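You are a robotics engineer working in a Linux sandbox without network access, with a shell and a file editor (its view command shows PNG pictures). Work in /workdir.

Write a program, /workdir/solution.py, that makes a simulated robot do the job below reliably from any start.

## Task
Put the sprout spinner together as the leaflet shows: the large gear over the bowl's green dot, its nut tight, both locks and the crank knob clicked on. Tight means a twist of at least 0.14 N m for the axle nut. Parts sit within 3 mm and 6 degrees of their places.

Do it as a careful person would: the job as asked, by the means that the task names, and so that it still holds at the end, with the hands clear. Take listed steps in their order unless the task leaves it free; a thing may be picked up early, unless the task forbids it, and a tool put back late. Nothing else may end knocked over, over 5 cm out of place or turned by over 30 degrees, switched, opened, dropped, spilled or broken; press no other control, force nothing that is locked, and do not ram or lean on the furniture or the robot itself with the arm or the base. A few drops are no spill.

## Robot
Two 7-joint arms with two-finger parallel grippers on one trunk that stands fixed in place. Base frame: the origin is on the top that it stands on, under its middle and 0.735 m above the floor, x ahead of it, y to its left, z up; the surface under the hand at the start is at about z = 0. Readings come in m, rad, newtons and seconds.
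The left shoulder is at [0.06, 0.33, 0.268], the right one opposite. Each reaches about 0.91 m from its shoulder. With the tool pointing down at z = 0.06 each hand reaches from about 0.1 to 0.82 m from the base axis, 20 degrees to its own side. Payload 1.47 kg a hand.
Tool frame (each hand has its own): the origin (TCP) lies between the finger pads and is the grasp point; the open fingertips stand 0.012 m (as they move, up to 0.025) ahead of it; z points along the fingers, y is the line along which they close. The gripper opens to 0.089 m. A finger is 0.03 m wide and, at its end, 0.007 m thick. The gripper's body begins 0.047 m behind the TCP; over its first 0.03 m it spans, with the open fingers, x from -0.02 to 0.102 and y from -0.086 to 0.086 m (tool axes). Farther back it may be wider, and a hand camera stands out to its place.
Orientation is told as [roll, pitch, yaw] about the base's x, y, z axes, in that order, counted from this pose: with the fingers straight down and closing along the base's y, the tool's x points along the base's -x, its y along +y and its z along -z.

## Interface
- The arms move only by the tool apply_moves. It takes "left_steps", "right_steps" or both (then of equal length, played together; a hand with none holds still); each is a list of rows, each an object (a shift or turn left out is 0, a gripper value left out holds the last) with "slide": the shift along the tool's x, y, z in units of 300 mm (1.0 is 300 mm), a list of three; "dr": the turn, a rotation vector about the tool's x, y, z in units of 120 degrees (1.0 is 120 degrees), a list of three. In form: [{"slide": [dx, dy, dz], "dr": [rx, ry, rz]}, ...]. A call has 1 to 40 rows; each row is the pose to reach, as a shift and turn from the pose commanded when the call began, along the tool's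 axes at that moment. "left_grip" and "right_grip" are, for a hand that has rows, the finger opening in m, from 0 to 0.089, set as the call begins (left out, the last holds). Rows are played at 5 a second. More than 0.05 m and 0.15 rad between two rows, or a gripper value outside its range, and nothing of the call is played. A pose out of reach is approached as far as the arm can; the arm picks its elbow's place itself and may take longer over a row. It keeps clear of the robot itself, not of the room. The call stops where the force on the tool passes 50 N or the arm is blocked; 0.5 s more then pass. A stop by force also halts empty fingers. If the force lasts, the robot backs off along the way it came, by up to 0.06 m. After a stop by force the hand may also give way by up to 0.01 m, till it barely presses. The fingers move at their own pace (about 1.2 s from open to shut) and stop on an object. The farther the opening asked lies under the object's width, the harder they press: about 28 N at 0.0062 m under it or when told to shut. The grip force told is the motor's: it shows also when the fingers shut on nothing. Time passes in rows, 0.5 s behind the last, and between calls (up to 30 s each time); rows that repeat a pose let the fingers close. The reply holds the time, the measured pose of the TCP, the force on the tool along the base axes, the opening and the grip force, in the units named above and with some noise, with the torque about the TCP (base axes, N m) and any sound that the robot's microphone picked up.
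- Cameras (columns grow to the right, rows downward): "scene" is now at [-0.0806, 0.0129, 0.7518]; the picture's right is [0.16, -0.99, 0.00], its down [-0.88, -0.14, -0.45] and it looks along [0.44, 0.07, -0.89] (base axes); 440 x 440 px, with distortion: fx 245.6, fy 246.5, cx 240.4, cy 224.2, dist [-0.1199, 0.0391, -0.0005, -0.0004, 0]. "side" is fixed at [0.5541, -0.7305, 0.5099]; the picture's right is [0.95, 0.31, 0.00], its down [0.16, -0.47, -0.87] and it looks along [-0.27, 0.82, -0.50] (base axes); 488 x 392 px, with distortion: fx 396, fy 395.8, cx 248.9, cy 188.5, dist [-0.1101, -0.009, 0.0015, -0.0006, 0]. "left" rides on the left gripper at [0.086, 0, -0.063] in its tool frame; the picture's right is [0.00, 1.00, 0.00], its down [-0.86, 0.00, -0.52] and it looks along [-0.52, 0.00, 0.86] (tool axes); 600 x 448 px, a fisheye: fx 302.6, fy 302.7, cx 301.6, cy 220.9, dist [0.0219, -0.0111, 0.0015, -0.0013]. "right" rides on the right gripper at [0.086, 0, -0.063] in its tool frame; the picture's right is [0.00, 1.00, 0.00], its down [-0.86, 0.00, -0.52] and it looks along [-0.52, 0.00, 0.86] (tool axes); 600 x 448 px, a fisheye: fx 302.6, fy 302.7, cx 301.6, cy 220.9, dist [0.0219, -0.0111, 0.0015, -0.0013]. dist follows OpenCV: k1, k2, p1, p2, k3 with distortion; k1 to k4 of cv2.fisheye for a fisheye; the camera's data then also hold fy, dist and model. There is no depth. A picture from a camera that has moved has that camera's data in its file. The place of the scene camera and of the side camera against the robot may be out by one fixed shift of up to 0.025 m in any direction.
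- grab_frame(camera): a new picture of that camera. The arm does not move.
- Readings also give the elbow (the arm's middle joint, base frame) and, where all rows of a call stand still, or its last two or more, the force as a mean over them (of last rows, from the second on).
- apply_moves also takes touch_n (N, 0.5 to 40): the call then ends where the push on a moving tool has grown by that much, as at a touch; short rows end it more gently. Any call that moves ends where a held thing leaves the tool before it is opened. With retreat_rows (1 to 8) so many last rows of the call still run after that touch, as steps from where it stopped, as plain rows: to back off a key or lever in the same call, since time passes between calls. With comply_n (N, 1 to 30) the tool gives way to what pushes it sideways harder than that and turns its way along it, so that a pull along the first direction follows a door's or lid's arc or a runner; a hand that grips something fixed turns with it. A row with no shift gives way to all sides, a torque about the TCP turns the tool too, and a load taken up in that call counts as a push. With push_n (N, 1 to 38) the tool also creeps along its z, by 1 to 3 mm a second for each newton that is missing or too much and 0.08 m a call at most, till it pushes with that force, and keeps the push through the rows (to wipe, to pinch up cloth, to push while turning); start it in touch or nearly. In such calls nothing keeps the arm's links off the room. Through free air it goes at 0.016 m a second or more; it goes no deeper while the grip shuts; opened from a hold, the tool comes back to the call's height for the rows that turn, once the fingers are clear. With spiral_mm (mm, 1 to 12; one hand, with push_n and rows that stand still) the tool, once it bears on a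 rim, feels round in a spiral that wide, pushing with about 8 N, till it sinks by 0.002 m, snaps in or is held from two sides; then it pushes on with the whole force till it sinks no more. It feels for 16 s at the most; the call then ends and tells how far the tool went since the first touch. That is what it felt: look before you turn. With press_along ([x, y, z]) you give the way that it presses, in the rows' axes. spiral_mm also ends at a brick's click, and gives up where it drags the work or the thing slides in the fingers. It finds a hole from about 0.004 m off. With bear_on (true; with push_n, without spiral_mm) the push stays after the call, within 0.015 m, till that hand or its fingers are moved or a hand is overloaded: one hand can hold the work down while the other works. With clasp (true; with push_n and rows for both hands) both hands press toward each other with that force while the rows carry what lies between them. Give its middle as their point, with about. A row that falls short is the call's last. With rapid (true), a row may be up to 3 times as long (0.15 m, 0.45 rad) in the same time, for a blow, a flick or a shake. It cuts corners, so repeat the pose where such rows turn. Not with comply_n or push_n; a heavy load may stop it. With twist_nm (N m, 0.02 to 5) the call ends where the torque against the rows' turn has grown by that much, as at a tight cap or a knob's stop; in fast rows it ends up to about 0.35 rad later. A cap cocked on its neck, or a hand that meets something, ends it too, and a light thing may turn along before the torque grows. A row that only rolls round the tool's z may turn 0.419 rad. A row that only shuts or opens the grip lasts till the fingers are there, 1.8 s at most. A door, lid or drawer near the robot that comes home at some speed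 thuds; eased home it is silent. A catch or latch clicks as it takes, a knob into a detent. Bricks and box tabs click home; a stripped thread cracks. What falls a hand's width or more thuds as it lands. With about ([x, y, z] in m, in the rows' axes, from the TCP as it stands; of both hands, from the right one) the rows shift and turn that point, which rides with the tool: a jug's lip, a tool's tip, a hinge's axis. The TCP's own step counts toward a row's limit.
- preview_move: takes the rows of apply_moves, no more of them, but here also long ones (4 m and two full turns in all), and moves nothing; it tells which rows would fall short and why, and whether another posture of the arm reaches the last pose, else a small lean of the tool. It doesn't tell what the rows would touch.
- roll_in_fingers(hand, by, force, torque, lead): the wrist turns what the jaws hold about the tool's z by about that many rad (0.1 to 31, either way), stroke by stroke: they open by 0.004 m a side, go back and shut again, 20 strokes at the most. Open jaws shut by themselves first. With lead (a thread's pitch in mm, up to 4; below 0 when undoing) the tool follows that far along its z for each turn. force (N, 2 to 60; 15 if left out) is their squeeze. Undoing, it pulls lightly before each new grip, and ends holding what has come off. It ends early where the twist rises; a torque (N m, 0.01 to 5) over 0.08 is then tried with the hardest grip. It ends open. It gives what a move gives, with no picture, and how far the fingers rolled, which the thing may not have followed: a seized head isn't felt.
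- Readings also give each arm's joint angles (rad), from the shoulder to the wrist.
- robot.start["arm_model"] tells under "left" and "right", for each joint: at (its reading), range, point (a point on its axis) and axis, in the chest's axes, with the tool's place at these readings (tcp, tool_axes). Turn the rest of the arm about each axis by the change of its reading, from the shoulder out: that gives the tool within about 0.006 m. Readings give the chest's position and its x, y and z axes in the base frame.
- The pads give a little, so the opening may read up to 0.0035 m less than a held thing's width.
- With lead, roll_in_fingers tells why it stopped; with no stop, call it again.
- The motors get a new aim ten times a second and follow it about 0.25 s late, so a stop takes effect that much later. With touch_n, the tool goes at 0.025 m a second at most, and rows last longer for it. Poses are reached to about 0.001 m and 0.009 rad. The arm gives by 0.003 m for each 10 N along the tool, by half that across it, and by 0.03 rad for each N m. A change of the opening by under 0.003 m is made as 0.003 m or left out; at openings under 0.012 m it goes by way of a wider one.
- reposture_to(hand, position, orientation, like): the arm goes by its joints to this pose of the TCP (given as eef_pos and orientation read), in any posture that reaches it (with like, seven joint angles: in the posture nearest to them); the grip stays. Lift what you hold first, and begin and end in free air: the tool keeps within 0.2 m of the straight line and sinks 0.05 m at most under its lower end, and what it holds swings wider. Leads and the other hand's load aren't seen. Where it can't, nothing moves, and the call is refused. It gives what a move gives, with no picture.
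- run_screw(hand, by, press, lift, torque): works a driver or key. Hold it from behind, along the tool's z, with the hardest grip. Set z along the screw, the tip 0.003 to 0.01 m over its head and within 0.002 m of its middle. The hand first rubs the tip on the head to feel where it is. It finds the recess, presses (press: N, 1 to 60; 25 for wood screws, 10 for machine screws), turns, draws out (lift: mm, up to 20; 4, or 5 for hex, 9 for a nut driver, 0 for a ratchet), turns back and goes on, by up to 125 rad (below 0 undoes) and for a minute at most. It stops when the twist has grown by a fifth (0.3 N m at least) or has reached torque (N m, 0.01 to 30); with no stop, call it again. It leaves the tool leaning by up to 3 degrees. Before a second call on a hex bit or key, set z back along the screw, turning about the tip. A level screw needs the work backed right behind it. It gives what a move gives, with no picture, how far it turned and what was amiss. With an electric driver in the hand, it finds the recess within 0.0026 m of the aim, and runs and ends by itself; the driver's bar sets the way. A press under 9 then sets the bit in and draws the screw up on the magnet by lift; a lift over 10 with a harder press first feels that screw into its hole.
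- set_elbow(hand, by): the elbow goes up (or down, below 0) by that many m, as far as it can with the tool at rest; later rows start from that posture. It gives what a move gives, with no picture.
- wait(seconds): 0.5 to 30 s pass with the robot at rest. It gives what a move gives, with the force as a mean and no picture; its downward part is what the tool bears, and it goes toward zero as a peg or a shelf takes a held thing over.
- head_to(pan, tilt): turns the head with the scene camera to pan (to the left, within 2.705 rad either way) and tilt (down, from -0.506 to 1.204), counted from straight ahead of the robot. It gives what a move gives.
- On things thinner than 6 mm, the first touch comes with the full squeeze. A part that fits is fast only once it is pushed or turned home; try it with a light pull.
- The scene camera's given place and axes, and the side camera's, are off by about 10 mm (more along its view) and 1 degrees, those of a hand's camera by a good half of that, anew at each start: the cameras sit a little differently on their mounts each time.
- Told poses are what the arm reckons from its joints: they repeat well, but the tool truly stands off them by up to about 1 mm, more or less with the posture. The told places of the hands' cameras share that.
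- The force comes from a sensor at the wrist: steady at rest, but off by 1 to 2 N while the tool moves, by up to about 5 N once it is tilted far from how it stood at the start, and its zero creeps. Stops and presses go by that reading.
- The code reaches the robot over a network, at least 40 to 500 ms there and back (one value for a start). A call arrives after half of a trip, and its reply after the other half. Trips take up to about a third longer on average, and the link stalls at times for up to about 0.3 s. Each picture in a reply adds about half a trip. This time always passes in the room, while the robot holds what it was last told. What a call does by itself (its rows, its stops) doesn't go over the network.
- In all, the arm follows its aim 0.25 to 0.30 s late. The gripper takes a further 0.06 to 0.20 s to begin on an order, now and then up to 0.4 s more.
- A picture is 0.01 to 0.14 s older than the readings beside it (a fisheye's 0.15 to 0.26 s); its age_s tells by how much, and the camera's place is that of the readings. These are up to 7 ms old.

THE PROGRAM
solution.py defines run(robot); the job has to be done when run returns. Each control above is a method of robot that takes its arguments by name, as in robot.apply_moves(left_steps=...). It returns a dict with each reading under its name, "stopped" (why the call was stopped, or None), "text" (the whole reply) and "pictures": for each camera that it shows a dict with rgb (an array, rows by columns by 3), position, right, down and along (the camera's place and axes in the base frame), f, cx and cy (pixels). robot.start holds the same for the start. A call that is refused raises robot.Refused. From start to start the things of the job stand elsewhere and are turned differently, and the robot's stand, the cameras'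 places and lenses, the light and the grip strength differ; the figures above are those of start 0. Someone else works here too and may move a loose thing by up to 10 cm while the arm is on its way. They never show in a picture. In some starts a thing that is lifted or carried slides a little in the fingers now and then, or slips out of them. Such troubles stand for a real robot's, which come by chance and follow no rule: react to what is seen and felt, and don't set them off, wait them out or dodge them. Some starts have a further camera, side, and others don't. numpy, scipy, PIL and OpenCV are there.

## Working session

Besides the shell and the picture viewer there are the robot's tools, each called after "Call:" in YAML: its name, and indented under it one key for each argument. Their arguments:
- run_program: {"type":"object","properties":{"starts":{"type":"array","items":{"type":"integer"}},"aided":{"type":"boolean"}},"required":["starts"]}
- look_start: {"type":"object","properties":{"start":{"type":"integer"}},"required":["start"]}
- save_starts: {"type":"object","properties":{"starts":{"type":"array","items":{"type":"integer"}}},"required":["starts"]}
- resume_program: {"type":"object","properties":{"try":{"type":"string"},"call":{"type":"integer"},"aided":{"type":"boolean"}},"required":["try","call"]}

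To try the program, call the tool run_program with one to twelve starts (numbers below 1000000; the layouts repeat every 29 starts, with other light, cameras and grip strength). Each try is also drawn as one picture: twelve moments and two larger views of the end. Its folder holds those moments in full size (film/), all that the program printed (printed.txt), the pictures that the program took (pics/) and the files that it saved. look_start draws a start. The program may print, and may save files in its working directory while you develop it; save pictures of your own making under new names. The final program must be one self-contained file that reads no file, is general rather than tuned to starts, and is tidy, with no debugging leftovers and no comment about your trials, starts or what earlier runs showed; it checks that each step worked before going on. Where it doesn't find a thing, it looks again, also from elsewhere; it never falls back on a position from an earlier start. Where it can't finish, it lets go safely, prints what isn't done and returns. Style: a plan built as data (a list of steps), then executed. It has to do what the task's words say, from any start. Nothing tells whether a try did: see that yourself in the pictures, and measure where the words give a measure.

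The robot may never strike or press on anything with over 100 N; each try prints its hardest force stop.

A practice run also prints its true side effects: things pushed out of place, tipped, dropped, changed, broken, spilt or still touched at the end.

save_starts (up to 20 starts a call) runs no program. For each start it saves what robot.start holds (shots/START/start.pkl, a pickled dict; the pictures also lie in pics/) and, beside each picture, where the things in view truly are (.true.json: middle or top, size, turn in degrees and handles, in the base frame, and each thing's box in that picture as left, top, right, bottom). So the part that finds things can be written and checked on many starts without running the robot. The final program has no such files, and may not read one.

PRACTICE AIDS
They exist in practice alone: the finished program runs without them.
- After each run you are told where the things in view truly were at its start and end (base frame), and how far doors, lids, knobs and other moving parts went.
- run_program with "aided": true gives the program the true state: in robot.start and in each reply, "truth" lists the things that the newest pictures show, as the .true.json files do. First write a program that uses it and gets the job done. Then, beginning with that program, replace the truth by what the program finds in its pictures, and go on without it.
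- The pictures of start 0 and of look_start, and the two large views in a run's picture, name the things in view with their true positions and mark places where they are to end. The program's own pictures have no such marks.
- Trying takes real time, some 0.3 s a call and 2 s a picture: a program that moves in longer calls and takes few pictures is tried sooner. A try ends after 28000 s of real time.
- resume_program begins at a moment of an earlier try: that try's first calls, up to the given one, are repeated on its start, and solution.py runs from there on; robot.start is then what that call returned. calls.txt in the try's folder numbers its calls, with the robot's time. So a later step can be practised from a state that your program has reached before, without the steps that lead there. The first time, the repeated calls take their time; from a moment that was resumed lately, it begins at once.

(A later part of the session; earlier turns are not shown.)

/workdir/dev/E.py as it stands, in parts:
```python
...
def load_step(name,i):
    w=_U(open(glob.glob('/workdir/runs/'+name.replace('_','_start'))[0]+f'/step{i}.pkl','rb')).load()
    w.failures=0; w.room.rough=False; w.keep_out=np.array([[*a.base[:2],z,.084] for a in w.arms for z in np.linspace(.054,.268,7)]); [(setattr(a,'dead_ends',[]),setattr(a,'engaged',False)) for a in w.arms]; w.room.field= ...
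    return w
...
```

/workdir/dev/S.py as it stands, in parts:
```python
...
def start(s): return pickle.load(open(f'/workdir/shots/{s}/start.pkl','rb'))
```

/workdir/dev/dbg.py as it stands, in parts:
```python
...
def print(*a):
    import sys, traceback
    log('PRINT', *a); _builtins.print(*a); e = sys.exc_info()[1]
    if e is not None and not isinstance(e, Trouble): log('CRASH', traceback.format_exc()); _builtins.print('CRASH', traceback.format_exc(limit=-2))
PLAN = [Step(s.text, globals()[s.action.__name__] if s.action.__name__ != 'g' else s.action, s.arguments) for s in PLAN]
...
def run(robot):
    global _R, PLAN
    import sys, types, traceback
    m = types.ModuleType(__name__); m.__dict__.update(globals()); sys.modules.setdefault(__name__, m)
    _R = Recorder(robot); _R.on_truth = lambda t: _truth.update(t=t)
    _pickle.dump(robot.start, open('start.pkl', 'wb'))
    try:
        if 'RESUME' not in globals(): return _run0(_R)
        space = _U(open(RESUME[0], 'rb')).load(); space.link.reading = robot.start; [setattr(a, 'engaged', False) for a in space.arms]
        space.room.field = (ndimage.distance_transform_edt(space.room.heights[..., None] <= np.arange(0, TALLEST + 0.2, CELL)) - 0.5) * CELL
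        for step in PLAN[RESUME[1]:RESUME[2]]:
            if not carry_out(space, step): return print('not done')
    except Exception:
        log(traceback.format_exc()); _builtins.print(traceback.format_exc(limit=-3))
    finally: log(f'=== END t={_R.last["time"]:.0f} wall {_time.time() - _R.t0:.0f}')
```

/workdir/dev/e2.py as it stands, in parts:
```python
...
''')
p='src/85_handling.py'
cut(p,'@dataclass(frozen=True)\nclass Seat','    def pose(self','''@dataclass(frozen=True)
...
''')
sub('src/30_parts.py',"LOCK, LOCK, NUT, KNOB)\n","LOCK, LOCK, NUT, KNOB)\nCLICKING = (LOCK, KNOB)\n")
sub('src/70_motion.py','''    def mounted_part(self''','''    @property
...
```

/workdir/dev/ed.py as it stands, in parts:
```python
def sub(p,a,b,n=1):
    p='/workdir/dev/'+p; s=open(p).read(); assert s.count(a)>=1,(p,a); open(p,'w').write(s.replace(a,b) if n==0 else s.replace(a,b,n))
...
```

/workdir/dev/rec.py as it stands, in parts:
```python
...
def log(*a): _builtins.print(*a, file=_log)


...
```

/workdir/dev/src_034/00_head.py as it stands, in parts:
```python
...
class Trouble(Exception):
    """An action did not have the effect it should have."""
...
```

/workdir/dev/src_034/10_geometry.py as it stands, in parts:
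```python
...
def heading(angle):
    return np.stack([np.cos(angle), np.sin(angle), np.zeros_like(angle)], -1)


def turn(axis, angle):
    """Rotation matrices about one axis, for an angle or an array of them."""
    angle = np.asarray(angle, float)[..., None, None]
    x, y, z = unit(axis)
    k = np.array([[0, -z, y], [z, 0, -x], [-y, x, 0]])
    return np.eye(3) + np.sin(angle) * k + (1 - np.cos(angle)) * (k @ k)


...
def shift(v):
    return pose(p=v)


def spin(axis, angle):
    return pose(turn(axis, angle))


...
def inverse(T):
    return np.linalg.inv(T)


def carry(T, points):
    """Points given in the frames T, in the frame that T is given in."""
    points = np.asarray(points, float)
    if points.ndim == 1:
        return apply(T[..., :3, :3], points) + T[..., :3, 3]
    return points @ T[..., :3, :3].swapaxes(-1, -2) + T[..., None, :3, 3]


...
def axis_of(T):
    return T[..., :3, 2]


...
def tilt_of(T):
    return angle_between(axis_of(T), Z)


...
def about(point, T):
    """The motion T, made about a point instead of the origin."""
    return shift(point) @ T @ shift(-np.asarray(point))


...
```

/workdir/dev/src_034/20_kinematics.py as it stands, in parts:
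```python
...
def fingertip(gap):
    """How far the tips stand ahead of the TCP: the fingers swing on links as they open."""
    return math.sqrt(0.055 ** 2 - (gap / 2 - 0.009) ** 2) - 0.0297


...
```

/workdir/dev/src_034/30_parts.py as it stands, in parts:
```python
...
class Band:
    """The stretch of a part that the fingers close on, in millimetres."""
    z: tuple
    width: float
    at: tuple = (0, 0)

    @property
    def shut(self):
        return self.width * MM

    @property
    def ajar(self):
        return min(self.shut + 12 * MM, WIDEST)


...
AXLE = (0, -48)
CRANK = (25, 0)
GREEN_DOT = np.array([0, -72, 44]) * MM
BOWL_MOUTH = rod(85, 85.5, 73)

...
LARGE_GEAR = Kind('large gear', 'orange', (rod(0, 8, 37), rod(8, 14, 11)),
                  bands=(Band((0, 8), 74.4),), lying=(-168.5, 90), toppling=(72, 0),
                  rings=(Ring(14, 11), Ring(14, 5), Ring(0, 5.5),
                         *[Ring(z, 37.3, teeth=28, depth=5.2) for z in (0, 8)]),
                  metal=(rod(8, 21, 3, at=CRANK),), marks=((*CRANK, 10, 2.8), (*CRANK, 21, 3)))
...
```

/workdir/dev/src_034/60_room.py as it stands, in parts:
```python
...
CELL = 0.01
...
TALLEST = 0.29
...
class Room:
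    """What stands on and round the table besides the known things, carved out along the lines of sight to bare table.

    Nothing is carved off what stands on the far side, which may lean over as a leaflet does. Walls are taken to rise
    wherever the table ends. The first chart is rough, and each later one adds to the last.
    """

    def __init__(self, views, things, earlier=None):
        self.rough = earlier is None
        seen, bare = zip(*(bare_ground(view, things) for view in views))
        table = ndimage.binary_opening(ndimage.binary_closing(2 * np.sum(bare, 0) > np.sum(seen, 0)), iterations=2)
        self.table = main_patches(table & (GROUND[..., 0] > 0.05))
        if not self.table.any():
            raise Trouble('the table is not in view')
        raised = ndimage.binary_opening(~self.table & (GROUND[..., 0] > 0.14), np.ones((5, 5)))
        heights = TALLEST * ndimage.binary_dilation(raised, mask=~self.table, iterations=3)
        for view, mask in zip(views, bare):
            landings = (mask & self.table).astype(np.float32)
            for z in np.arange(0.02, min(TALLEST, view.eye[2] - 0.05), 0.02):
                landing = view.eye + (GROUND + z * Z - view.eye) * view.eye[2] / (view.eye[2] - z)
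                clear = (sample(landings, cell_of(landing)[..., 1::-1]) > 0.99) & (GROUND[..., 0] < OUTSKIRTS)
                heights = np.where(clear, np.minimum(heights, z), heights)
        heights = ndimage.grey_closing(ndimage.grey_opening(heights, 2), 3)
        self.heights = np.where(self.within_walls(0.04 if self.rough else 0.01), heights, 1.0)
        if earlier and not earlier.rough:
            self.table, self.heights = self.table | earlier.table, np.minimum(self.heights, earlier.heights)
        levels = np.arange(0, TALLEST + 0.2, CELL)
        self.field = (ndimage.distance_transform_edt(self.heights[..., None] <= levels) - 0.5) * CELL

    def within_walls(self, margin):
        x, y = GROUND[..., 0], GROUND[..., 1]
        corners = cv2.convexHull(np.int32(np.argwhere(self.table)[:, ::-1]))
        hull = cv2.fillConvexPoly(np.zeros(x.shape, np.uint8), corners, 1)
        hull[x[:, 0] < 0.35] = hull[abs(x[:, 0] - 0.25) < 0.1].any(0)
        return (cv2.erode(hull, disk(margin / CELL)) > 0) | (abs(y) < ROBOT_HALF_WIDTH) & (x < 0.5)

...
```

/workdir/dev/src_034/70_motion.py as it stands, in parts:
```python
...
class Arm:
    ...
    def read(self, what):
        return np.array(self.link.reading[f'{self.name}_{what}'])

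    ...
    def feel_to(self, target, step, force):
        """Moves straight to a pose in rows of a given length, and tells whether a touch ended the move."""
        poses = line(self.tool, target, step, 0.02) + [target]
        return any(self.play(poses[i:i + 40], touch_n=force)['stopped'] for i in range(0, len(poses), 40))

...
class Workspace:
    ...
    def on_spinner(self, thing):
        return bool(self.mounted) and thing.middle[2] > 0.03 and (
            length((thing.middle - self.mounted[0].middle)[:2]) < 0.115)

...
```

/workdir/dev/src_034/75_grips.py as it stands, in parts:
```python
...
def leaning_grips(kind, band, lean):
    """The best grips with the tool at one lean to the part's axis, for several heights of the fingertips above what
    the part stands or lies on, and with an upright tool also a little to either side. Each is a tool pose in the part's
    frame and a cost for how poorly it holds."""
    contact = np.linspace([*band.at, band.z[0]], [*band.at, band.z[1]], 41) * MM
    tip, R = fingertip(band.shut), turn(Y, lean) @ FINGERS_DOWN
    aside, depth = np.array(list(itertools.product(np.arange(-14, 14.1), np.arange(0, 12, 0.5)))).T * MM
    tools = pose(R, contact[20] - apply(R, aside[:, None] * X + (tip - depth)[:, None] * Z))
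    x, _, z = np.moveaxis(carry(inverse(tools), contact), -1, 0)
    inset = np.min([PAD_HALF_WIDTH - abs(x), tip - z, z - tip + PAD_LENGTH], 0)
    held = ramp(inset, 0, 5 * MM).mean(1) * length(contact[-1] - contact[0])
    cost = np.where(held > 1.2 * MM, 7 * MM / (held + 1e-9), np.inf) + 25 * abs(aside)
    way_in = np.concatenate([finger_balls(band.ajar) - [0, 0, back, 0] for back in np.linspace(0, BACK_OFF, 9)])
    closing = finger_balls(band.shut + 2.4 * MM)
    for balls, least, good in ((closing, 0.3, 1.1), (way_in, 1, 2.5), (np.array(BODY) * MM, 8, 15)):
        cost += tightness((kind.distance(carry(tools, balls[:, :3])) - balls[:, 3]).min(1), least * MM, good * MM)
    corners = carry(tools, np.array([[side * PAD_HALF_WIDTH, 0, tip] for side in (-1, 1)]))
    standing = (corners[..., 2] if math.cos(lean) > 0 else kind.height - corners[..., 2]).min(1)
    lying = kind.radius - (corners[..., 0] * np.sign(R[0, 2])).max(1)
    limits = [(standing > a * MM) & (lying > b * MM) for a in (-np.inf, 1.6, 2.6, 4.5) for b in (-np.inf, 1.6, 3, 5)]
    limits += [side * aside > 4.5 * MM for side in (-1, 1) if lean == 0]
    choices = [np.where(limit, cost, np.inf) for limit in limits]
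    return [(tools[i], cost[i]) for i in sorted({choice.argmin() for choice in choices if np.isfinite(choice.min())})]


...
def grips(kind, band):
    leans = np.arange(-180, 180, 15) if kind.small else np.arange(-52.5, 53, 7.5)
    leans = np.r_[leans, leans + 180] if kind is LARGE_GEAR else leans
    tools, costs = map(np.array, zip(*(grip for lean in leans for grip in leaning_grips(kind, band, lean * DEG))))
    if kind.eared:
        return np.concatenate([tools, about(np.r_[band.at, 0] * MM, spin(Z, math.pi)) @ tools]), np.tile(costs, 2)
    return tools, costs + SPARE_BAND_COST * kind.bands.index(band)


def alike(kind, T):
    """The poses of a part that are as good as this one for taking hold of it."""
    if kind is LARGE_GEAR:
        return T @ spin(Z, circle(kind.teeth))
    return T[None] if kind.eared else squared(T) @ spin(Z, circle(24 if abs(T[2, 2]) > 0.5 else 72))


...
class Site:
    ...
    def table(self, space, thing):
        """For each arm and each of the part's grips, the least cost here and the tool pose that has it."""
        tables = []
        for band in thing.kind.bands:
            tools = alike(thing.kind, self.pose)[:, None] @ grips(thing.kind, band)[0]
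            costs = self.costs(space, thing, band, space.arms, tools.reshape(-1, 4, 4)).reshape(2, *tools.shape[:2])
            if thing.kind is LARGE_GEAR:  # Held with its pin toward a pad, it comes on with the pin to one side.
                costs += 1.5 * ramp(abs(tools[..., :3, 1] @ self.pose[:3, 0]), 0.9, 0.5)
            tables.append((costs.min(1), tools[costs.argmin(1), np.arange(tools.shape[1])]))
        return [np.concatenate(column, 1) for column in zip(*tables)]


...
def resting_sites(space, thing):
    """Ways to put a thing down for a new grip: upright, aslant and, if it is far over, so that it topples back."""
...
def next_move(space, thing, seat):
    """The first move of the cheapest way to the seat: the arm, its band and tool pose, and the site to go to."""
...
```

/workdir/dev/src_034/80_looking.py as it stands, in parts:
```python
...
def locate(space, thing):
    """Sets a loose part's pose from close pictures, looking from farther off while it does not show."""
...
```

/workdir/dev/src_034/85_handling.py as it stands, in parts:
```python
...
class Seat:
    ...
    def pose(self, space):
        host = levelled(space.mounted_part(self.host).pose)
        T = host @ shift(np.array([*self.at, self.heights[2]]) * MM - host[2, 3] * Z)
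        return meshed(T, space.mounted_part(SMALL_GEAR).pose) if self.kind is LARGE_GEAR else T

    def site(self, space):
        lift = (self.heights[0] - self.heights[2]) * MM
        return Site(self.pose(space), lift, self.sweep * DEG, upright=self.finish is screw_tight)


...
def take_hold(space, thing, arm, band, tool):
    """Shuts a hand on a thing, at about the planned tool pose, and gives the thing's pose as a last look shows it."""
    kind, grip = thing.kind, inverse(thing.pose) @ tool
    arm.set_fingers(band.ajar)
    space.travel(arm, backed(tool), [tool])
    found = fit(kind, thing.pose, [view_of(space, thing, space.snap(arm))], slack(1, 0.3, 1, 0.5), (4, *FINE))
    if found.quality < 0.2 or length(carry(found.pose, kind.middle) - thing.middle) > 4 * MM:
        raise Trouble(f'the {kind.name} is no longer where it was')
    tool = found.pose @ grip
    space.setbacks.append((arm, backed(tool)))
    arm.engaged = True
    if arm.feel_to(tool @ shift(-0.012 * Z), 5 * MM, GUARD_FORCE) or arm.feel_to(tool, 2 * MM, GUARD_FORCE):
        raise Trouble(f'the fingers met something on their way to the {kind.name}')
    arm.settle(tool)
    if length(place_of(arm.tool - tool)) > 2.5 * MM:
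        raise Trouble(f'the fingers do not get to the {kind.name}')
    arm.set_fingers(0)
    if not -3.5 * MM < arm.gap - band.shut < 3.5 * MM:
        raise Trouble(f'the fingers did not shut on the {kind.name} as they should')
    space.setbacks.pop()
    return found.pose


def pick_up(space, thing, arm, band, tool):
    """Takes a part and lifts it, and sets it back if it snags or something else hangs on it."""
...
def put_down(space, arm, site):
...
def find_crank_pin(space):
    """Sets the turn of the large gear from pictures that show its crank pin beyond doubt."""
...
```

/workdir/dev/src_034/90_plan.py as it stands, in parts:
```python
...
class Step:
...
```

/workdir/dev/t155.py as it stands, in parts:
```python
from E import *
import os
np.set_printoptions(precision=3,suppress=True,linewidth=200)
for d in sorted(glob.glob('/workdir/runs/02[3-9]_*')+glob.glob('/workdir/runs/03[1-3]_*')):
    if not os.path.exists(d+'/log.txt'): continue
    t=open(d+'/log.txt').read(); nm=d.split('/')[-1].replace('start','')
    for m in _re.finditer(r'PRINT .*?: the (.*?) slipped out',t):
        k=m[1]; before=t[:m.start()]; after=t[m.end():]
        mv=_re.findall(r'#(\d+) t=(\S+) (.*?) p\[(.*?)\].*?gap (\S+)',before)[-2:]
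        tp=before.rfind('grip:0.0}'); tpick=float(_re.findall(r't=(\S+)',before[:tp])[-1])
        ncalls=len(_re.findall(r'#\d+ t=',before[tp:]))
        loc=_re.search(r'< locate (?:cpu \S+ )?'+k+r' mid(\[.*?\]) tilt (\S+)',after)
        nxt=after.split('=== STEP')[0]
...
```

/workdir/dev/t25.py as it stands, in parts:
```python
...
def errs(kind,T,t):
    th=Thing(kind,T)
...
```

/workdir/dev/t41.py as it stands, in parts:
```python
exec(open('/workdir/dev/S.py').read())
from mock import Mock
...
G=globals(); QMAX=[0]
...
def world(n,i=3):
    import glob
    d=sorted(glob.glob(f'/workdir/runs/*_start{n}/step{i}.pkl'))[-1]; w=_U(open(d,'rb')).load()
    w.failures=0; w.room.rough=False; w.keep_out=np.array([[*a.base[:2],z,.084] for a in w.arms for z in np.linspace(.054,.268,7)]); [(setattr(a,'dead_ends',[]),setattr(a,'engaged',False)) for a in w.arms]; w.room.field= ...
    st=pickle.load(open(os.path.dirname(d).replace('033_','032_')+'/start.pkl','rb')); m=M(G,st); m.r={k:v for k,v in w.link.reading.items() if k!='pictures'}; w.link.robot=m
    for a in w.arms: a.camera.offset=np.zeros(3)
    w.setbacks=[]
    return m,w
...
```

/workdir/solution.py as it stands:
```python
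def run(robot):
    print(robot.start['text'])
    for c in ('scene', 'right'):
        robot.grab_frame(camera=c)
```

```bash
cd /workdir/dev; sed -i 's/^import os/import os, re as _re/' t155.py; python t155.py | cut -c1-230
```

```text
023_10 large gear 0s/0 ['152.2, -479.7, 180.1', '211.4, -459.0, 179.7'] w=1039 repost {'hand': -> ('[210.5, -431.7, 17.0]', '0.0') troubles 0 DONE
023_2 lock 0s/0 ['489.8, -231.4, 205.5', '447.8, -237.9, 117.7'] w=1227 repost {'hand': -> None troubles 1 FAIL
023_22 lock 0s/0 ['349.8, -253.2, 550.4', '274.7, 46.6, 97.6'] w=624 repost {'hand':  -> ('[313.5, 65.0, 19.0]', '90.0') troubles 0 FAIL
023_5 large gear 0s/0 ['156.6, -431.6, 179.7', '269.6, -378.7, 175.9'] w=903 repost {'hand':  -> ('[330.1, -280.2, 7.0]', '0.0') troubles 2 FAIL
024_13 basket 0s/0 ['148.2, 141.5, 40.1', '148.4, 141.8, 70.7'] w=250 apply_ {'left_st -> ('[138.0, 141.7, 34.2]', '6.5') troubles 0 DONE
024_14 knob 0s/0 ['113.3, -499.4, 81.6', '286.7, -479.1, 259.5'] w=1521 repost {'hand': -> ('[234.9, -611.4, 32.0]', '0.0') troubles 0 DONE
024_23 large gear 0s/0 ['162.8, -391.4, 31.8', '162.5, -391.6, 68.0'] w=1372 apply_ {'right_ -> ('[160.5, -395.0, 13.1]', '11.3') troubles 0 DONE
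024_5 large gear 0s/0 ['359.8, 330.2, 550.5', '309.5, -293.3, 228.2'] w=999 repost {'hand':  -> ('[372.5, -357.7, 14.0]', '180.0') troubles 9 FAIL
024_6 knob 0s/0 ['145.7, -406.3, 330.3', '365.8, -423.7, 335.5'] w=2013 repost {'hand': -> None troubles 6 FAIL
026_21 large gear 0s/0 ['464.5, 220.2, 359.5', '160.6, -439.0, 180.0'] w=802 repost {'hand':  -> ('[144.4, -460.2, 7.0]', '0.0') troubles 2 DONE
026_21 large gear 0s/0 ['142.4, -459.3, 179.9', '301.1, -125.0, 180.8'] w=892 repost {'hand':  -> ('[167.5, -217.9, 8.5]', '167.7') troubles 0 DONE
027_28 drive disc 0s/0 ['395.5, 528.5, 180.7', '395.6, 528.6, 180.6'] w=315 repost {'hand':  -> ('[397.4, 530.4, 17.3]', '7.9') troubles 1 DONE
027_28 drive disc 0s/0 ['397.4, 534.2, 55.0', '397.2, 534.2, 89.0'] w=342 apply_ {'left_st -> ('[396.7, 535.7, 17.2]', '7.2') troubles 0 DONE
027_28 lid 0s/0 ['426.1, -205.2, 41.5', '426.4, -205.5, 90.4'] w=441 apply_ {'right_s -> ('[392.6, -208.0, 24.5]', '0.0') troubles 0 DONE
027_70 drive disc 0s/0 ['438.9, 725.4, 249.4', '437.9, 476.5, 297.6'] w=330 repost {'hand':  -> ('[464.7, 537.1, 20.0]', '0.0') troubles 0 DONE
028_122 large gear 0s/0 ['237.0, -230.7, 34.3', '236.6, -231.2, 67.3'] w=893 apply_ {'right_s -> ('[239.4, -230.7, 17.0]', '0.0') troubles 0 DONE
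028_125 large gear 0s/0 ['359.9, -330.2, 549.9', '305.7, -168.7, 210.9'] w=849 repost {'hand':  -> ('[309.9, -175.3, 106.1]', '23.9') troubles 0 DONE
028_126 large gear 0s/0 ['242.1, -91.5, 179.9', '241.4, -91.9, 158.7'] w=884 repost {'hand':  -> ('[184.9, -178.0, 7.0]', '0.0') troubles 0 DONE
029_130 large gear 0s/0 ['230.3, -196.2, 140.7', '229.4, -193.1, 138.4'] w=833 apply_ {'right_s -> ('[236.1, -201.0, 95.8]', '2.3') troubles 0 DONE
029_130 knob 0s/0 ['218.2, -566.0, 142.8', '455.1, -448.1, 287.6'] w=1533 repost {'hand': -> ('[484.6, -388.3, 22.0]', '180.0') troubles 1 DONE
029_130 knob 0s/0 ['440.1, -567.9, 163.3', '423.1, -527.7, 202.3'] w=1675 repost {'hand': -> ('[396.7, -573.1, 19.5]', '90.0') troubles 0 DONE
029_139 drive disc 0s/0 ['357.0, 209.1, 57.5', '357.1, 209.9, 107.6'] w=349 apply_ {'right_s -> ('[357.2, 212.9, 18.4]', '9.9') troubles 0 DONE
031_157 basket 0s/0 ['293.7, 313.5, 154.6', '293.3, 313.7, 131.7'] w=214 apply_ {'left_st -> ('[287.6, 303.9, 55.6]', '0.5') troubles 0 FAIL
031_157 drive disc 0s/0 ['438.7, 726.3, 57.5', '439.1, 725.9, 107.2'] w=343 apply_ {'left_st -> ('[439.8, 724.1, 20.0]', '0.0') troubles 0 FAIL
031_157 lock 0s/0 ['228.0, -171.4, 80.1', '238.4, -143.6, 85.2'] w=641 repost {'hand':  -> ('[226.1, -175.7, 9.0]', '90.0') troubles 0 FAIL
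031_161 large gear 0s/0 ['369.3, -263.7, 180.6', '334.2, -102.6, 190.9'] w=1244 repost {'hand': -> ('[393.9, -112.2, 9.3]', '168.5') troubles 0 DONE
032_149 large gear 0s/0 ['141.3, -462.8, 78.5', '208.6, -525.4, 114.3'] w=1098 repost {'hand': -> ('[203.3, -535.3, 17.0]', '0.0') troubles 0 DONE
032_150 lid 0s/0 ['374.2, -172.4, 329.8', '377.0, -172.3, 322.3'] w=387 repost {'hand':  -> ('[182.5, -211.5, 14.5]', '0.0') troubles 1 FAIL
032_150 nut 0s/0 ['431.3, -420.2, 250.0', '459.3, -430.4, 156.4'] w=1782 repost {'hand': -> None troubles 8 FAIL
032_157 lid 0s/0 ['434.0, 0.6, 90.8', '435.1, 0.3, 172.3'] w=387 repost {'hand':  -> ('[401.5, -1.8, 24.5]', '0.0') troubles 0 FAIL
```

```bash
cd /workdir/dev; cat > e1.py <<'EOF'
from ed import *
sub('src/30_parts.py','''    """The stretch of a part that the fingers close on, in millimetres."""
    z: tuple
    width: float
    at: tuple = (0, 0)
''','''    """The stretch of a part that the fingers close on, and by how much wider they come to it, in millimetres.

    On one that stands off the part's axis they close along the line to that axis.
    """
    z: tuple
    width: float
    at: tuple = (0, 0)
    play: float = 12
''')
sub('src/30_parts.py','min(self.shut + 12 * MM, WIDEST)','min(self.shut + self.play * MM, WIDEST)')
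sub('src/30_parts.py','''CRANK = (25, 0)
''','''CRANK = (25, 0)
CRANK_PIN = Band((8, 21), 6, CRANK, play=5)
''')
sub('src/30_parts.py','bands=(Band((0, 8), 74.4),), lying','bands=(CRANK_PIN, Band((0, 8), 74.4)), lying')
sub('src/75_grips.py','''    tip, R = fingertip(band.shut), turn(Y, lean) @ FINGERS_DOWN
''','''    tip, R = fingertip(band.shut), turn(Z, math.atan2(*band.at)) @ turn(Y, lean) @ FINGERS_DOWN
''')
sub('src/75_grips.py','''    if kind.eared:
        return np.concatenate([tools, about(np.r_[band.at, 0] * MM, spin(Z, math.pi)) @ tools]), np.tile(costs, 2)
''','''    if any(band.at):
        return np.concatenate([tools, about(np.r_[band.at, 0] * MM, spin(Z, math.pi)) @ tools]), np.tile(costs, 2)
''')
sub('src/75_grips.py','''            tools = alike(thing.kind, self.pose)[:, None] @ grips(thing.kind, band)[0]
''','''            lies_so = self.pose is thing.pose and any(band.at)
            tools = (self.pose[None] if lies_so else alike(thing.kind, self.pose))[:, None] @ grips(thing.kind, band)[0]
''')
sub('src/85_handling.py','''        raise Trouble(f'the fingers do not get to the {kind.name}')
''','''        raise Trouble(f'the fingers do not get to the {kind.name}')
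    if band is CRANK_PIN:  # Fingertips that bear on the gear keep it from tipping about its pin.
        arm.feel_to(shift(-2.5 * MM * axis_of(found.pose)) @ tool, 0.4 * MM, 2)
''')
sub('src/60_room.py','''        self.field = (ndimage.distance_transform_edt(self.heights[..., None] <= levels) - 0.5) * CELL
''','''        free = (self.heights[..., None] <= levels) & (self.within_walls(0.04)[..., None] | (levels < TALLEST))
        self.field = (ndimage.distance_transform_edt(free) - 0.5) * CELL
''')
sub('src/60_room.py','''    wherever the table ends. The first chart is rough, and each later one adds to the last.
''','''    wherever the table ends, and get a wider berth where the elbows are. The first chart is rough, and each later one
    adds to the last.
''')
EOF
python e1.py
# keep the practice loaders in step with the chart
python - <<'EOF'
import re
for f in ('E.py','t41.py','dbg.py'):
    s=open('/workdir/dev/'+f).read()
    s=s.replace("w.room.field=(ndimage.distance_transform_edt(w.room.heights[...,None]<=np.arange(0,TALLEST+.2,CELL))-.5)*CELL","w.room.field=(ndimage.distance_transform_edt((w.room.heights[...,None]<=np.arange(0,TALLEST+.2,CELL))&(w.room.within_walls(.04)[...,None]|(np.arange(0,TALLEST+.2,CELL)<TALLEST)))-.5)*CELL")
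    s=s.replace("space.room.field = (ndimage.distance_transform_edt(space.room.heights[..., None] <= np.arange(0, TALLEST + 0.2, CELL)) - 0.5) * CELL","_l = np.arange(0, TALLEST + 0.2, CELL); space.room.field = (ndimage.distance_transform_edt((space.room.heights[..., None] <= _l) & (space.room.within_walls(.04)[..., None] | (_l < TALLEST))) - 0.5) * CELL")
    open('/workdir/dev/'+f,'w').write(s)
EOF
cat > t156.py <<'EOF'
from E import *
def lean(G): return int(round(math.atan2(-(G[:3,2]@np.cross(G[:3,1],Z)),-G[2,2])/DEG))
k=LARGE_GEAR; b=k.bands[0]; G,HC=grips(k,b); L=np.array([lean(g) for g in G]); print(len(G),b.shut,b.ajar,fingertip(b.shut),fingertip(b.ajar))
for g,h,l in list(zip(G,HC,L))[:len(G)//2]:
    c=carry(g,np.array([[s*.015,0,fingertip(b.shut)] for s in (-1,1)])); print(l,'corners',(c*1000).round(1).tolist(),'hold %.2f'%h)
seat=[s for s in PLAN if s.text.startswith('large gear')][0].arguments[0]
for nm in ['028_%d'%n for n in range(116,128)]+['029_%d'%n for n in range(128,140)]:
    w=load_step(nm,9); t=[t for t in w.loose if t.kind is k][0]; s=seat.site(w)
    try: arm,band,tool,site=next_move(w,t,s)
    except Trouble as e: print(nm,e); continue
    print(nm,(t.middle*1000).round(),'tilt %.0f'%(tilt_of(t.pose)/DEG),arm.name,band.width,lean(inverse(t.pose)@tool),site is s)
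EOF
python t156.py
```

```text
34 0.006 0.011 0.02497174773134658 0.02518852339059596
-52 corners [[25.0, 19.2, 33.8], [25.0, 1.0, 10.0]] hold 1.92
-45 corners [[25.0, 20.5, 30.8], [25.0, -0.7, 9.6]] hold 1.93
-38 corners [[25.0, 22.5, 27.9], [25.0, -1.3, 9.7]] hold 1.91
-30 corners [[25.0, 24.0, 24.9], [25.0, -2.0, 9.9]] hold 1.91
-23 corners [[25.0, 20.7, 22.0], [25.0, -7.0, 10.5]] hold 1.71
-15 corners [[25.0, 16.6, 18.4], [25.0, -12.4, 10.7]] hold 1.62
-7 corners [[25.0, 17.0, 15.7], [25.0, -12.8, 11.8]] hold 1.50
0 corners [[25.0, 6.0, 10.0], [25.0, -24.0, 10.0]] hold 1.59
0 corners [[25.0, 12.0, 10.0], [25.0, -18.0, 10.0]] hold 1.38
0 corners [[25.0, 24.0, 10.0], [25.0, -6.0, 10.0]] hold 1.59
7 corners [[25.0, 12.8, 11.8], [25.0, -17.0, 15.7]] hold 1.50
15 corners [[25.0, 12.4, 10.7], [25.0, -16.6, 18.4]] hold 1.62
23 corners [[25.0, 7.0, 10.5], [25.0, -20.7, 22.0]] hold 1.71
30 corners [[25.0, 2.0, 9.9], [25.0, -24.0, 24.9]] hold 1.91
38 corners [[25.0, 1.3, 9.7], [25.0, -22.5, 27.9]] hold 1.91
45 corners [[25.0, 0.7, 9.6], [25.0, -20.5, 30.8]] hold 1.93
52 corners [[25.0, -1.0, 10.0], [25.0, -19.2, 33.8]] hold 1.92
028_116 [ 198. -144.   17.] tilt 0 left 6 -7 True
028_117 [ 235. -296.   17.] tilt 0 right 6 -38 True
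028_118 [ 162. -154.   13.] tilt 9 left 6 -23 True
028_119 [ 204. -405.   16.] tilt 15 right 74.4 38 True
028_120 [ 144. -463.   13.] tilt 9 right 6 -37 True
028_121 [ 161. -434.   14.] tilt 180 right 74.4 150 False
028_122 [ 241. -229.   17.] tilt 0 right 6 -23 True
028_123 [ 155. -562.   13.] tilt 11 right 6 7 True
028_124 [ 113. -469.   13.] tilt 9 right 6 -30 True
028_125 [ 178. -398.   16.] tilt 12 right 6 -38 True
028_126 [ 159. -481.   13.] tilt 10 right 6 45 True
028_127 [ 142. -108.    9.] tilt 169 right 74.4 135 False
029_128 [447. 154.   7.] tilt 0 left 74.4 -23 True
029_129 [ 325. -579.   13.] tilt 9 right 6 -15 True
029_130 [ 131. -574.   13.] tilt 8 right 6 -23 True
029_131 [ 165. -434.   16.] tilt 11 right 6 45 True
029_132 [ 130. -205.   16.] tilt 12 left 6 38 True
029_133 [ 244. -521.   17.] tilt 0 right 6 -15 True
029_134 [ 202. -303.   17.] tilt 0 right 6 -22 True
029_135 [127.  72.   9.] tilt 169 right 74.4 142 False
029_136 [ 203. -509.   17.] tilt 0 right 6 -15 True
029_137 [ 172. -441.   19.] tilt 169 right 74.4 135 False
029_138 [ 256. -575.   17.] tilt 0 right 6 0 True
029_139 [ 169. -394.   16.] tilt 12 right 6 -37 True
```

```bash
cd /workdir/dev; cat > e1.py <<'EOF'
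from ed import *
sub('src/85_handling.py','shift(-2.5 * MM * axis_of(found.pose)) @ tool, 0.4 * MM, 2)','shift(-3.5 * MM * axis_of(found.pose)) @ tool, 0.4 * MM, 2)')
EOF
python e1.py; cat rec.py; cat build.py; cat L.py; for n in 029_130 028_125 028_126; do d=../runs/${n/_/_start}; grep "=== STEP 9" $d/log.txt; t=$(grep "=== STEP 9" $d/log.txt | sed 's/.*t=//'); awk -v t=$t '$2>t-3 && $2<t+3' $d/calls.txt; done
```

```text
import pickle as _pickle, time as _time, os as _os, builtins as _builtins
_log = open('log.txt', 'w', buffering=1)
def log(*a): _builtins.print(*a, file=_log)


class Recorder:
    """Practice only: logs every call and keeps every picture with the readings beside it."""
    def __init__(self, robot):
        self.robot, self.Refused, self.start, self.n = robot, robot.Refused, robot.start, 0
        self.last, self.tag, self.shots, self.t0 = robot.start, '', 0, _time.time()
        self.calls = open('calls.pkl', 'wb')
    def __getattr__(self, name):
        def call(**k):
            short = {a: (len(v) if a.endswith('steps') else np.round(v, 4).tolist() if not isinstance(v, (str, bool)) else v) for a, v in k.items() if a not in ('position', 'orientation', 'like')}
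            self.n += 1
            try: r = getattr(self.robot, name)(**k)
            except self.Refused as e:
                log(f'  #{self.n} REFUSED', name, short, e); _pickle.dump((self.n, name, k, str(e)), self.calls); self.calls.flush(); raise
            _pickle.dump((self.n, name, k, {a: v for a, v in r.items() if a != 'pictures'}), self.calls); self.calls.flush()
            if name == 'grab_frame':
                if r.get('truth'): self.on_truth(r['truth'])
                self.shots += 1
                _pickle.dump({'pic': r['pictures'][k['camera']], 'cam': k['camera'], 'truth': r.get('truth'), 'tag': self.tag, 'state': self.state(),
                              'read': {a: v for a, v in self.last.items() if a not in ('pictures', 'arm_model')}}, open(f'v{self.n:04d}.pkl', 'wb'))
                log(f'  #{self.n} snap {k["camera"]} {self.tag}')
            elif name == 'preview_move':
                if 'every row' not in r['text']: log(f'  #{self.n} preview', short, r['text'][:400].replace('\n', ' | '))
            else:
                self.last = r; h = k.get('hand') or ('left' if 'left_steps' in k else 'right')
                known = ('time', 'chest', 'head pan', 'left_', 'right_', 'stops so far', 'left joints allow', 'right joints allow')
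                extra = [l for l in r['text'].split('\n') if not l.startswith(known)]
                f = lambda a, s=1, d=1: np.round(np.array(r[h + '_' + a]) * s, d).tolist()
                log(f'  #{self.n} t={r["time"]:.1f} w={_time.time() - self.t0:.0f} {name[:6]} {short} p{f("eef_pos", 1000)} F{f("contact_force")} M{f("moment", 1, 2)} gap {f("finger_gap", 1000)} q{f("joint angles", 1, 2)}', *extra)
            return r
        return call
import sys,glob,os
def source(extra=()):
    files=sorted(glob.glob('/workdir/dev/src/[0-9]*.py'))
    return '\n\n'.join(open(f).read() for f in files+list(extra))
if __name__=='__main__':
    s=source(sys.argv[1:]); open('/workdir/solution.py','w').write(s); compile(s,'solution.py','exec'); print(len(s.split('\n')),'lines')
"""L.py run from to [width]: compact log between two regex hits"""
import sys,re,glob
d=glob.glob('/workdir/runs/'+sys.argv[1].replace('_','_start'))[0]; L=open(d+'/log.txt').read().split('\n')
a=next(i for i,l in enumerate(L) if re.search(sys.argv[2],l)); b=next((i for i,l in enumerate(L) if i>a and re.search(sys.argv[3],l)),len(L)-1)
mode=sys.argv[4] if len(sys.argv)>4 else 'c'
for l in L[a:b+1]:
    if l.startswith('> ') and not l.startswith(('> slide','> let','> put','> pick','> find')): continue
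    if l.startswith('  #'):
        if mode=='n' or ' snap ' in l and 'heard' not in l or ' repost ' in l and 'stop' not in l and mode!='a': continue
        l=re.sub(r' w=\d+| apply_|\'|left_|right_|, \'press_along\': \[.*?\]','',l); l=re.sub(r', press_along: \[.*?\]','',l)
        if mode!='a': l=re.sub(r' q\[.*?\]','',l)
        l=l.replace(', ',',').replace(': ',':')
    else: l=re.sub(r' cpu \S+| ttilt 0| tyaw \S+','',l).replace(', ',',')
    print(l[:260])
=== STEP 9 large gear onto the axle call 254 t=452
252 450.0 s reposture_to
253 451.8 s reposture_to
254 451.9 s grab_frame
=== STEP 9 large gear onto the axle call 266 t=512
264 510.4 s reposture_to
265 512.4 s reposture_to
266 512.6 s grab_frame
=== STEP 9 large gear onto the axle call 263 t=560
261 558.4 s reposture_to
262 560.4 s reposture_to
263 560.8 s grab_frame
```

```bash
cd /workdir/dev; cat > loop.py <<'EOF'
# ---- practice only: fits and removes the large gear again and again
_run1 = run
_CK = {452: '029_start130', 513: '028_start125', 561: '028_start126'}
def run(robot):
    global RESUME, PLAN
    t = robot.start['time']; k = min(_CK, key=lambda c: abs(c - t))
    RESUME = (f'/workdir/runs/{_CK[k]}/step9.pkl', 0, 99)
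    put = PLAN[10]; rng = np.random.default_rng(int(t)); aim0 = aim; errs = [0, 0, 1.0, 1.5, 0, 2.0, 1.0, 0]
    def aim1(space, arm, seat):
        e = errs.pop(0) if errs else 0; log('AIM ERROR', e)
        return shift(e * MM * heading(rng.random() * 6.28)) @ aim0(space, arm, seat)
    globals()['aim'] = aim1
    def take_off(space):
        gear = [t for t in space.parts if t.kind is LARGE_GEAR][0]
        if gear in space.mounted: find_crank_pin(space); space.mounted.remove(gear)
        if not space.on_spinner(gear): return
        locate(space, gear)
        site = rng.choice(resting_sites(space, gear))
        arm, band, tool, site = next_move(space, gear, site)
        pick_up(space, gear, arm, band, tool); put_down(space, arm, site); gear.tries = 3
    PLAN = sum([[Step(f'{i} ' + put.text, put.action, put.arguments), Step(f'{i} take off', take_off)] for i in range(6)], [])[:-1]
    return _run1(robot)
EOF
cd ..; python dev/build.py /workdir/dev/rec.py /workdir/dev/dbg.py /workdir/dev/loop.py
```

```text
2709 lines
```

Call:
resume_program:
  try: "029_start130"
  call: 254
  aided: true

```text
start 130: the program ran to its end; ended at 1159 s after 383 calls; force stops 0; side effects: none; picture: runs/037_start130/film.png
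truly, at the start (base frame, m): spinner bowl middle [0.283, -0.2, 0.052], turned -97.0 degrees; spinner basket middle [0.25, 0.038, 0.04], turned -98.0 degrees; drive disc middle [0.463, 0.156, 0.033], turned -88.0 degrees; spinner lid middle [0.414, -0.606, 0.024], turned 110.0 degrees; small gear middle [0.414, -0.051, 0.02], turned 140.0 degrees; large gear middle [0.132, -0.575, 0.016], turned 72.0 degrees; lid lock middle [0.299, 0.209, 0.02], turned -177.0 degrees; lid lock middle [0.208, -0.391, 0.02], turned 178.0 degrees; axle nut middle [0.376, -0.349, 0.013], turned -144.0 degrees; black crank knob middle [0.133, -0.5, 0.01], turned 85.0 degrees; sprout spinner leaflet middle [0.61, -0.231, 0.133], turned -90.0 degrees; spinner parts board middle [0.312, -0.517, 0.005], turned -90.0 degrees; spinner parts board middle [0.322, 0.089, 0.005], turned -98.0 degrees
truly, at the end (base frame, m): spinner bowl middle [0.28, -0.195, 0.052], turned -95.0 degrees; spinner basket middle [0.28, -0.195, 0.04], turned 125.0 degrees; drive disc middle [0.28, -0.195, 0.087], turned -157.0 degrees; spinner lid middle [0.281, -0.195, 0.1], turned -95.0 degrees; small gear middle [0.28, -0.195, 0.1], turned -37.0 degrees; large gear middle [0.233, -0.191, 0.101], turned 51.0 degrees; lid lock middle [0.288, -0.104, 0.101], turned -143.0 degrees; lid lock middle [0.272, -0.287, 0.101], turned -180.0 degrees; axle nut middle [0.376, -0.349, 0.013], turned -144.0 degrees; black crank knob middle [0.133, -0.5, 0.01], turned 85.0 degrees; spinner parts board middle [0.322, 0.089, 0.005], turned -98.0 degrees; sprout spinner leaflet middle [0.61, -0.231, 0.133], turned -90.0 degrees; spinner parts board middle [0.312, -0.517, 0.005], turned -90.0 degrees
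```

```bash
cd /workdir; cat runs/037_start130/printed.txt; grep -n "=== \|AIM\|next_move\|slide_on\|check_hold\|inspect\|PRINT" runs/037_start130/log.txt | grep -v "^[0-9]*:> " | sed 's/ cpu [0-9.]*//; s/ ttilt 0//; s/ tyaw.*//' | cut -c1-200
```

```text
1:=== STEP 0 0 large gear onto the axle call 0 t=452
14:< next_move right a-23 u7 d1.0 t14 SEAT
29:AIM ERROR 0
34:< check_hold q 0.17 seen 0.33 far 0.26 change [0.0, -0.0, 0.0, 0.0, 0.0, 0.0] large gear mid[235.5, -190.3, 141.8] tilt 0.2 yaw 111.1 ERR[-2.5, 0.7, -0.7] ttilt 1
49:< slide_on True short -1.1 off [-0.6, 0.3]
58:  #36 snap left inspect
61:  #39 snap right inspect
63:< inspect large gear mid[234.5, -191.9, 97.0] tilt 0.0 yaw 121.5 ERR[-1.5, 0.1, -0.5]
64:=== STEP 1 0 take off call 39 t=529
86:< next_move left a-0 u-3 d4.5 t1 SEAT
107:< check_hold q 0.58 seen 0.69 far 0.22 change [-0.0, 0.5, 0.6, -0.4, -0.0, -0.1] large gear mid[209.2, 20.8, 67.6] tilt 0.4 yaw 38.3 ERR[0.2, 0.8, 0.1]
114:=== STEP 2 1 large gear onto the axle call 67 t=580
130:< next_move left a0 u-3 d4.5 t0 SEAT
145:AIM ERROR 0
150:< check_hold q 0.56 seen 0.68 far 0.24 change [-0.0, 0.1, -0.6, -0.2, -0.0, -0.1] large gear mid[234.6, -191.4, 141.6] tilt 0.0 yaw 46.8 ERR[-0.4, 0.6, 0.1] ttilt 1
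158:< slide_on True short -0.8 off [0.1, -0.1]
167:  #99 snap right inspect
170:  #102 snap left inspect
172:< inspect large gear mid[234.8, -190.9, 97.0] tilt 0.0 yaw 47.0 ERR[-0.2, 1.1, -0.5]
173:=== STEP 3 1 take off call 102 t=648
195:< next_move left a0 u-3 d4.5 t1 SEAT
215:< check_hold q 0.57 seen 0.71 far 0.20 change [-0.0, -0.2, -0.2, -0.2, -0.0, -0.5] large gear mid[210.1, 19.5, 66.9] tilt 0.3 yaw 12.6 ERR[0.1, 0.5, -0.6] ttilt 1
222:=== STEP 4 2 large gear onto the axle call 129 t=694
241:< next_move left a0 u-3 d4.5 t0 SEAT
256:AIM ERROR 1.0
261:< check_hold q 0.52 seen 0.68 far 0.25 change [-0.0, -0.1, -0.3, -0.4, -0.0, -0.2] large gear mid[234.9, -191.4, 141.6] tilt 0.5 yaw 46.4 ERR[-0.2, 0.6, 0.1]
273:< slide_on True short -0.3 off [0.5, 0.5]
282:  #168 snap right inspect
285:  #171 snap left inspect
287:< inspect large gear mid[234.8, -190.8, 97.0] tilt 0.0 yaw 49.9 ERR[-0.2, 1.2, -0.5]
288:=== STEP 5 2 take off call 171 t=766
310:< next_move left a0 u-3 d4.5 t1 SEAT
330:< check_hold q 0.56 seen 0.69 far 0.22 change [-0.1, -0.4, 0.6, 0.0, -0.0, -0.7] large gear mid[250.0, 30.0, 67.1] tilt 0.2 yaw 25.1 ERR[-0.0, 1.0, -0.4] ttilt 1
337:=== STEP 6 3 large gear onto the axle call 198 t=812
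353:< next_move left a-0 u-3 d4.5 t0 SEAT
368:AIM ERROR 1.5
373:< check_hold q 0.52 seen 0.67 far 0.24 change [-0.0, -0.4, 0.1, -0.0, -0.0, -0.1] large gear mid[235.0, -191.6, 141.9] tilt 0.0 yaw 45.9 ERR[0.0, 0.4, -0.6] ttilt 1
391:< slide_on True short -0.5 off [2.1, 0.9]
400:  #240 snap right inspect
404:  #244 snap left inspect
406:< inspect large gear mid[234.6, -190.6, 97.0] tilt 0.0 yaw 49.4 ERR[-1.4, 1.4, -0.5]
407:=== STEP 7 3 take off call 244 t=903
429:< next_move left a-0 u-3 d4.5 t1 SEAT
447:< check_hold q 0.53 seen 0.68 far 0.16 change [-0.0, -1.2, -0.7, 0.4, -0.0, 1.7] large gear mid[250.3, 29.0, 66.0] tilt 0.4 yaw 27.4 ERR[0.3, 1.0, -0.5] ttilt 1
454:=== STEP 8 4 large gear onto the axle call 269 t=947
470:< next_move left a0 u-3 d4.5 t0 SEAT
483:AIM ERROR 0
488:< check_hold q 0.52 seen 0.67 far 0.25 change [-0.1, -0.9, -0.1, -0.2, -0.0, 0.3] large gear mid[234.9, -190.9, 141.5] tilt 0.0 yaw 46.2 ERR[-0.1, 0.1, -0.0] ttilt 1
498:< slide_on True short -0.3 off [0.1, 0.0]
507:  #301 snap right inspect
511:  #305 snap left inspect
513:< inspect large gear mid[234.9, -190.7, 97.0] tilt 0.0 yaw 47.3 ERR[-0.1, 1.3, 0.5]
514:=== STEP 9 4 take off call 305 t=1014
536:< next_move left a0 u-3 d4.5 t1 SEAT
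556:< check_hold q 0.55 seen 0.69 far 0.23 change [-0.1, -0.8, 0.9, -0.2, -0.0, 0.3] large gear mid[250.4, 29.1, 67.9] tilt 0.3 yaw 25.9 ERR[0.3, 1.1, -0.6] ttilt 1
563:=== STEP 10 5 large gear onto the axle call 332 t=1058
579:< next_move left a-0 u-3 d4.5 t0 SEAT
594:AIM ERROR 2.0
599:< check_hold q 0.50 seen 0.66 far 0.25 change [-0.0, -0.1, 0.2, -0.2, -0.0, 0.0] large gear mid[234.6, -190.8, 141.9] tilt 0.4 yaw 46.1 ERR[0.5, 0.2, 0.4]
615:< slide_on True short -0.6 off [-2.0, 3.2]
634:  #380 snap right inspect
637:  #383 snap left inspect
639:< inspect large gear mid[232.3, -191.1, 97.0] tilt 0.0 yaw 50.5 ERR[-0.7, -0.1, -0.5]
640:=== END t=1158 wall 1759
```

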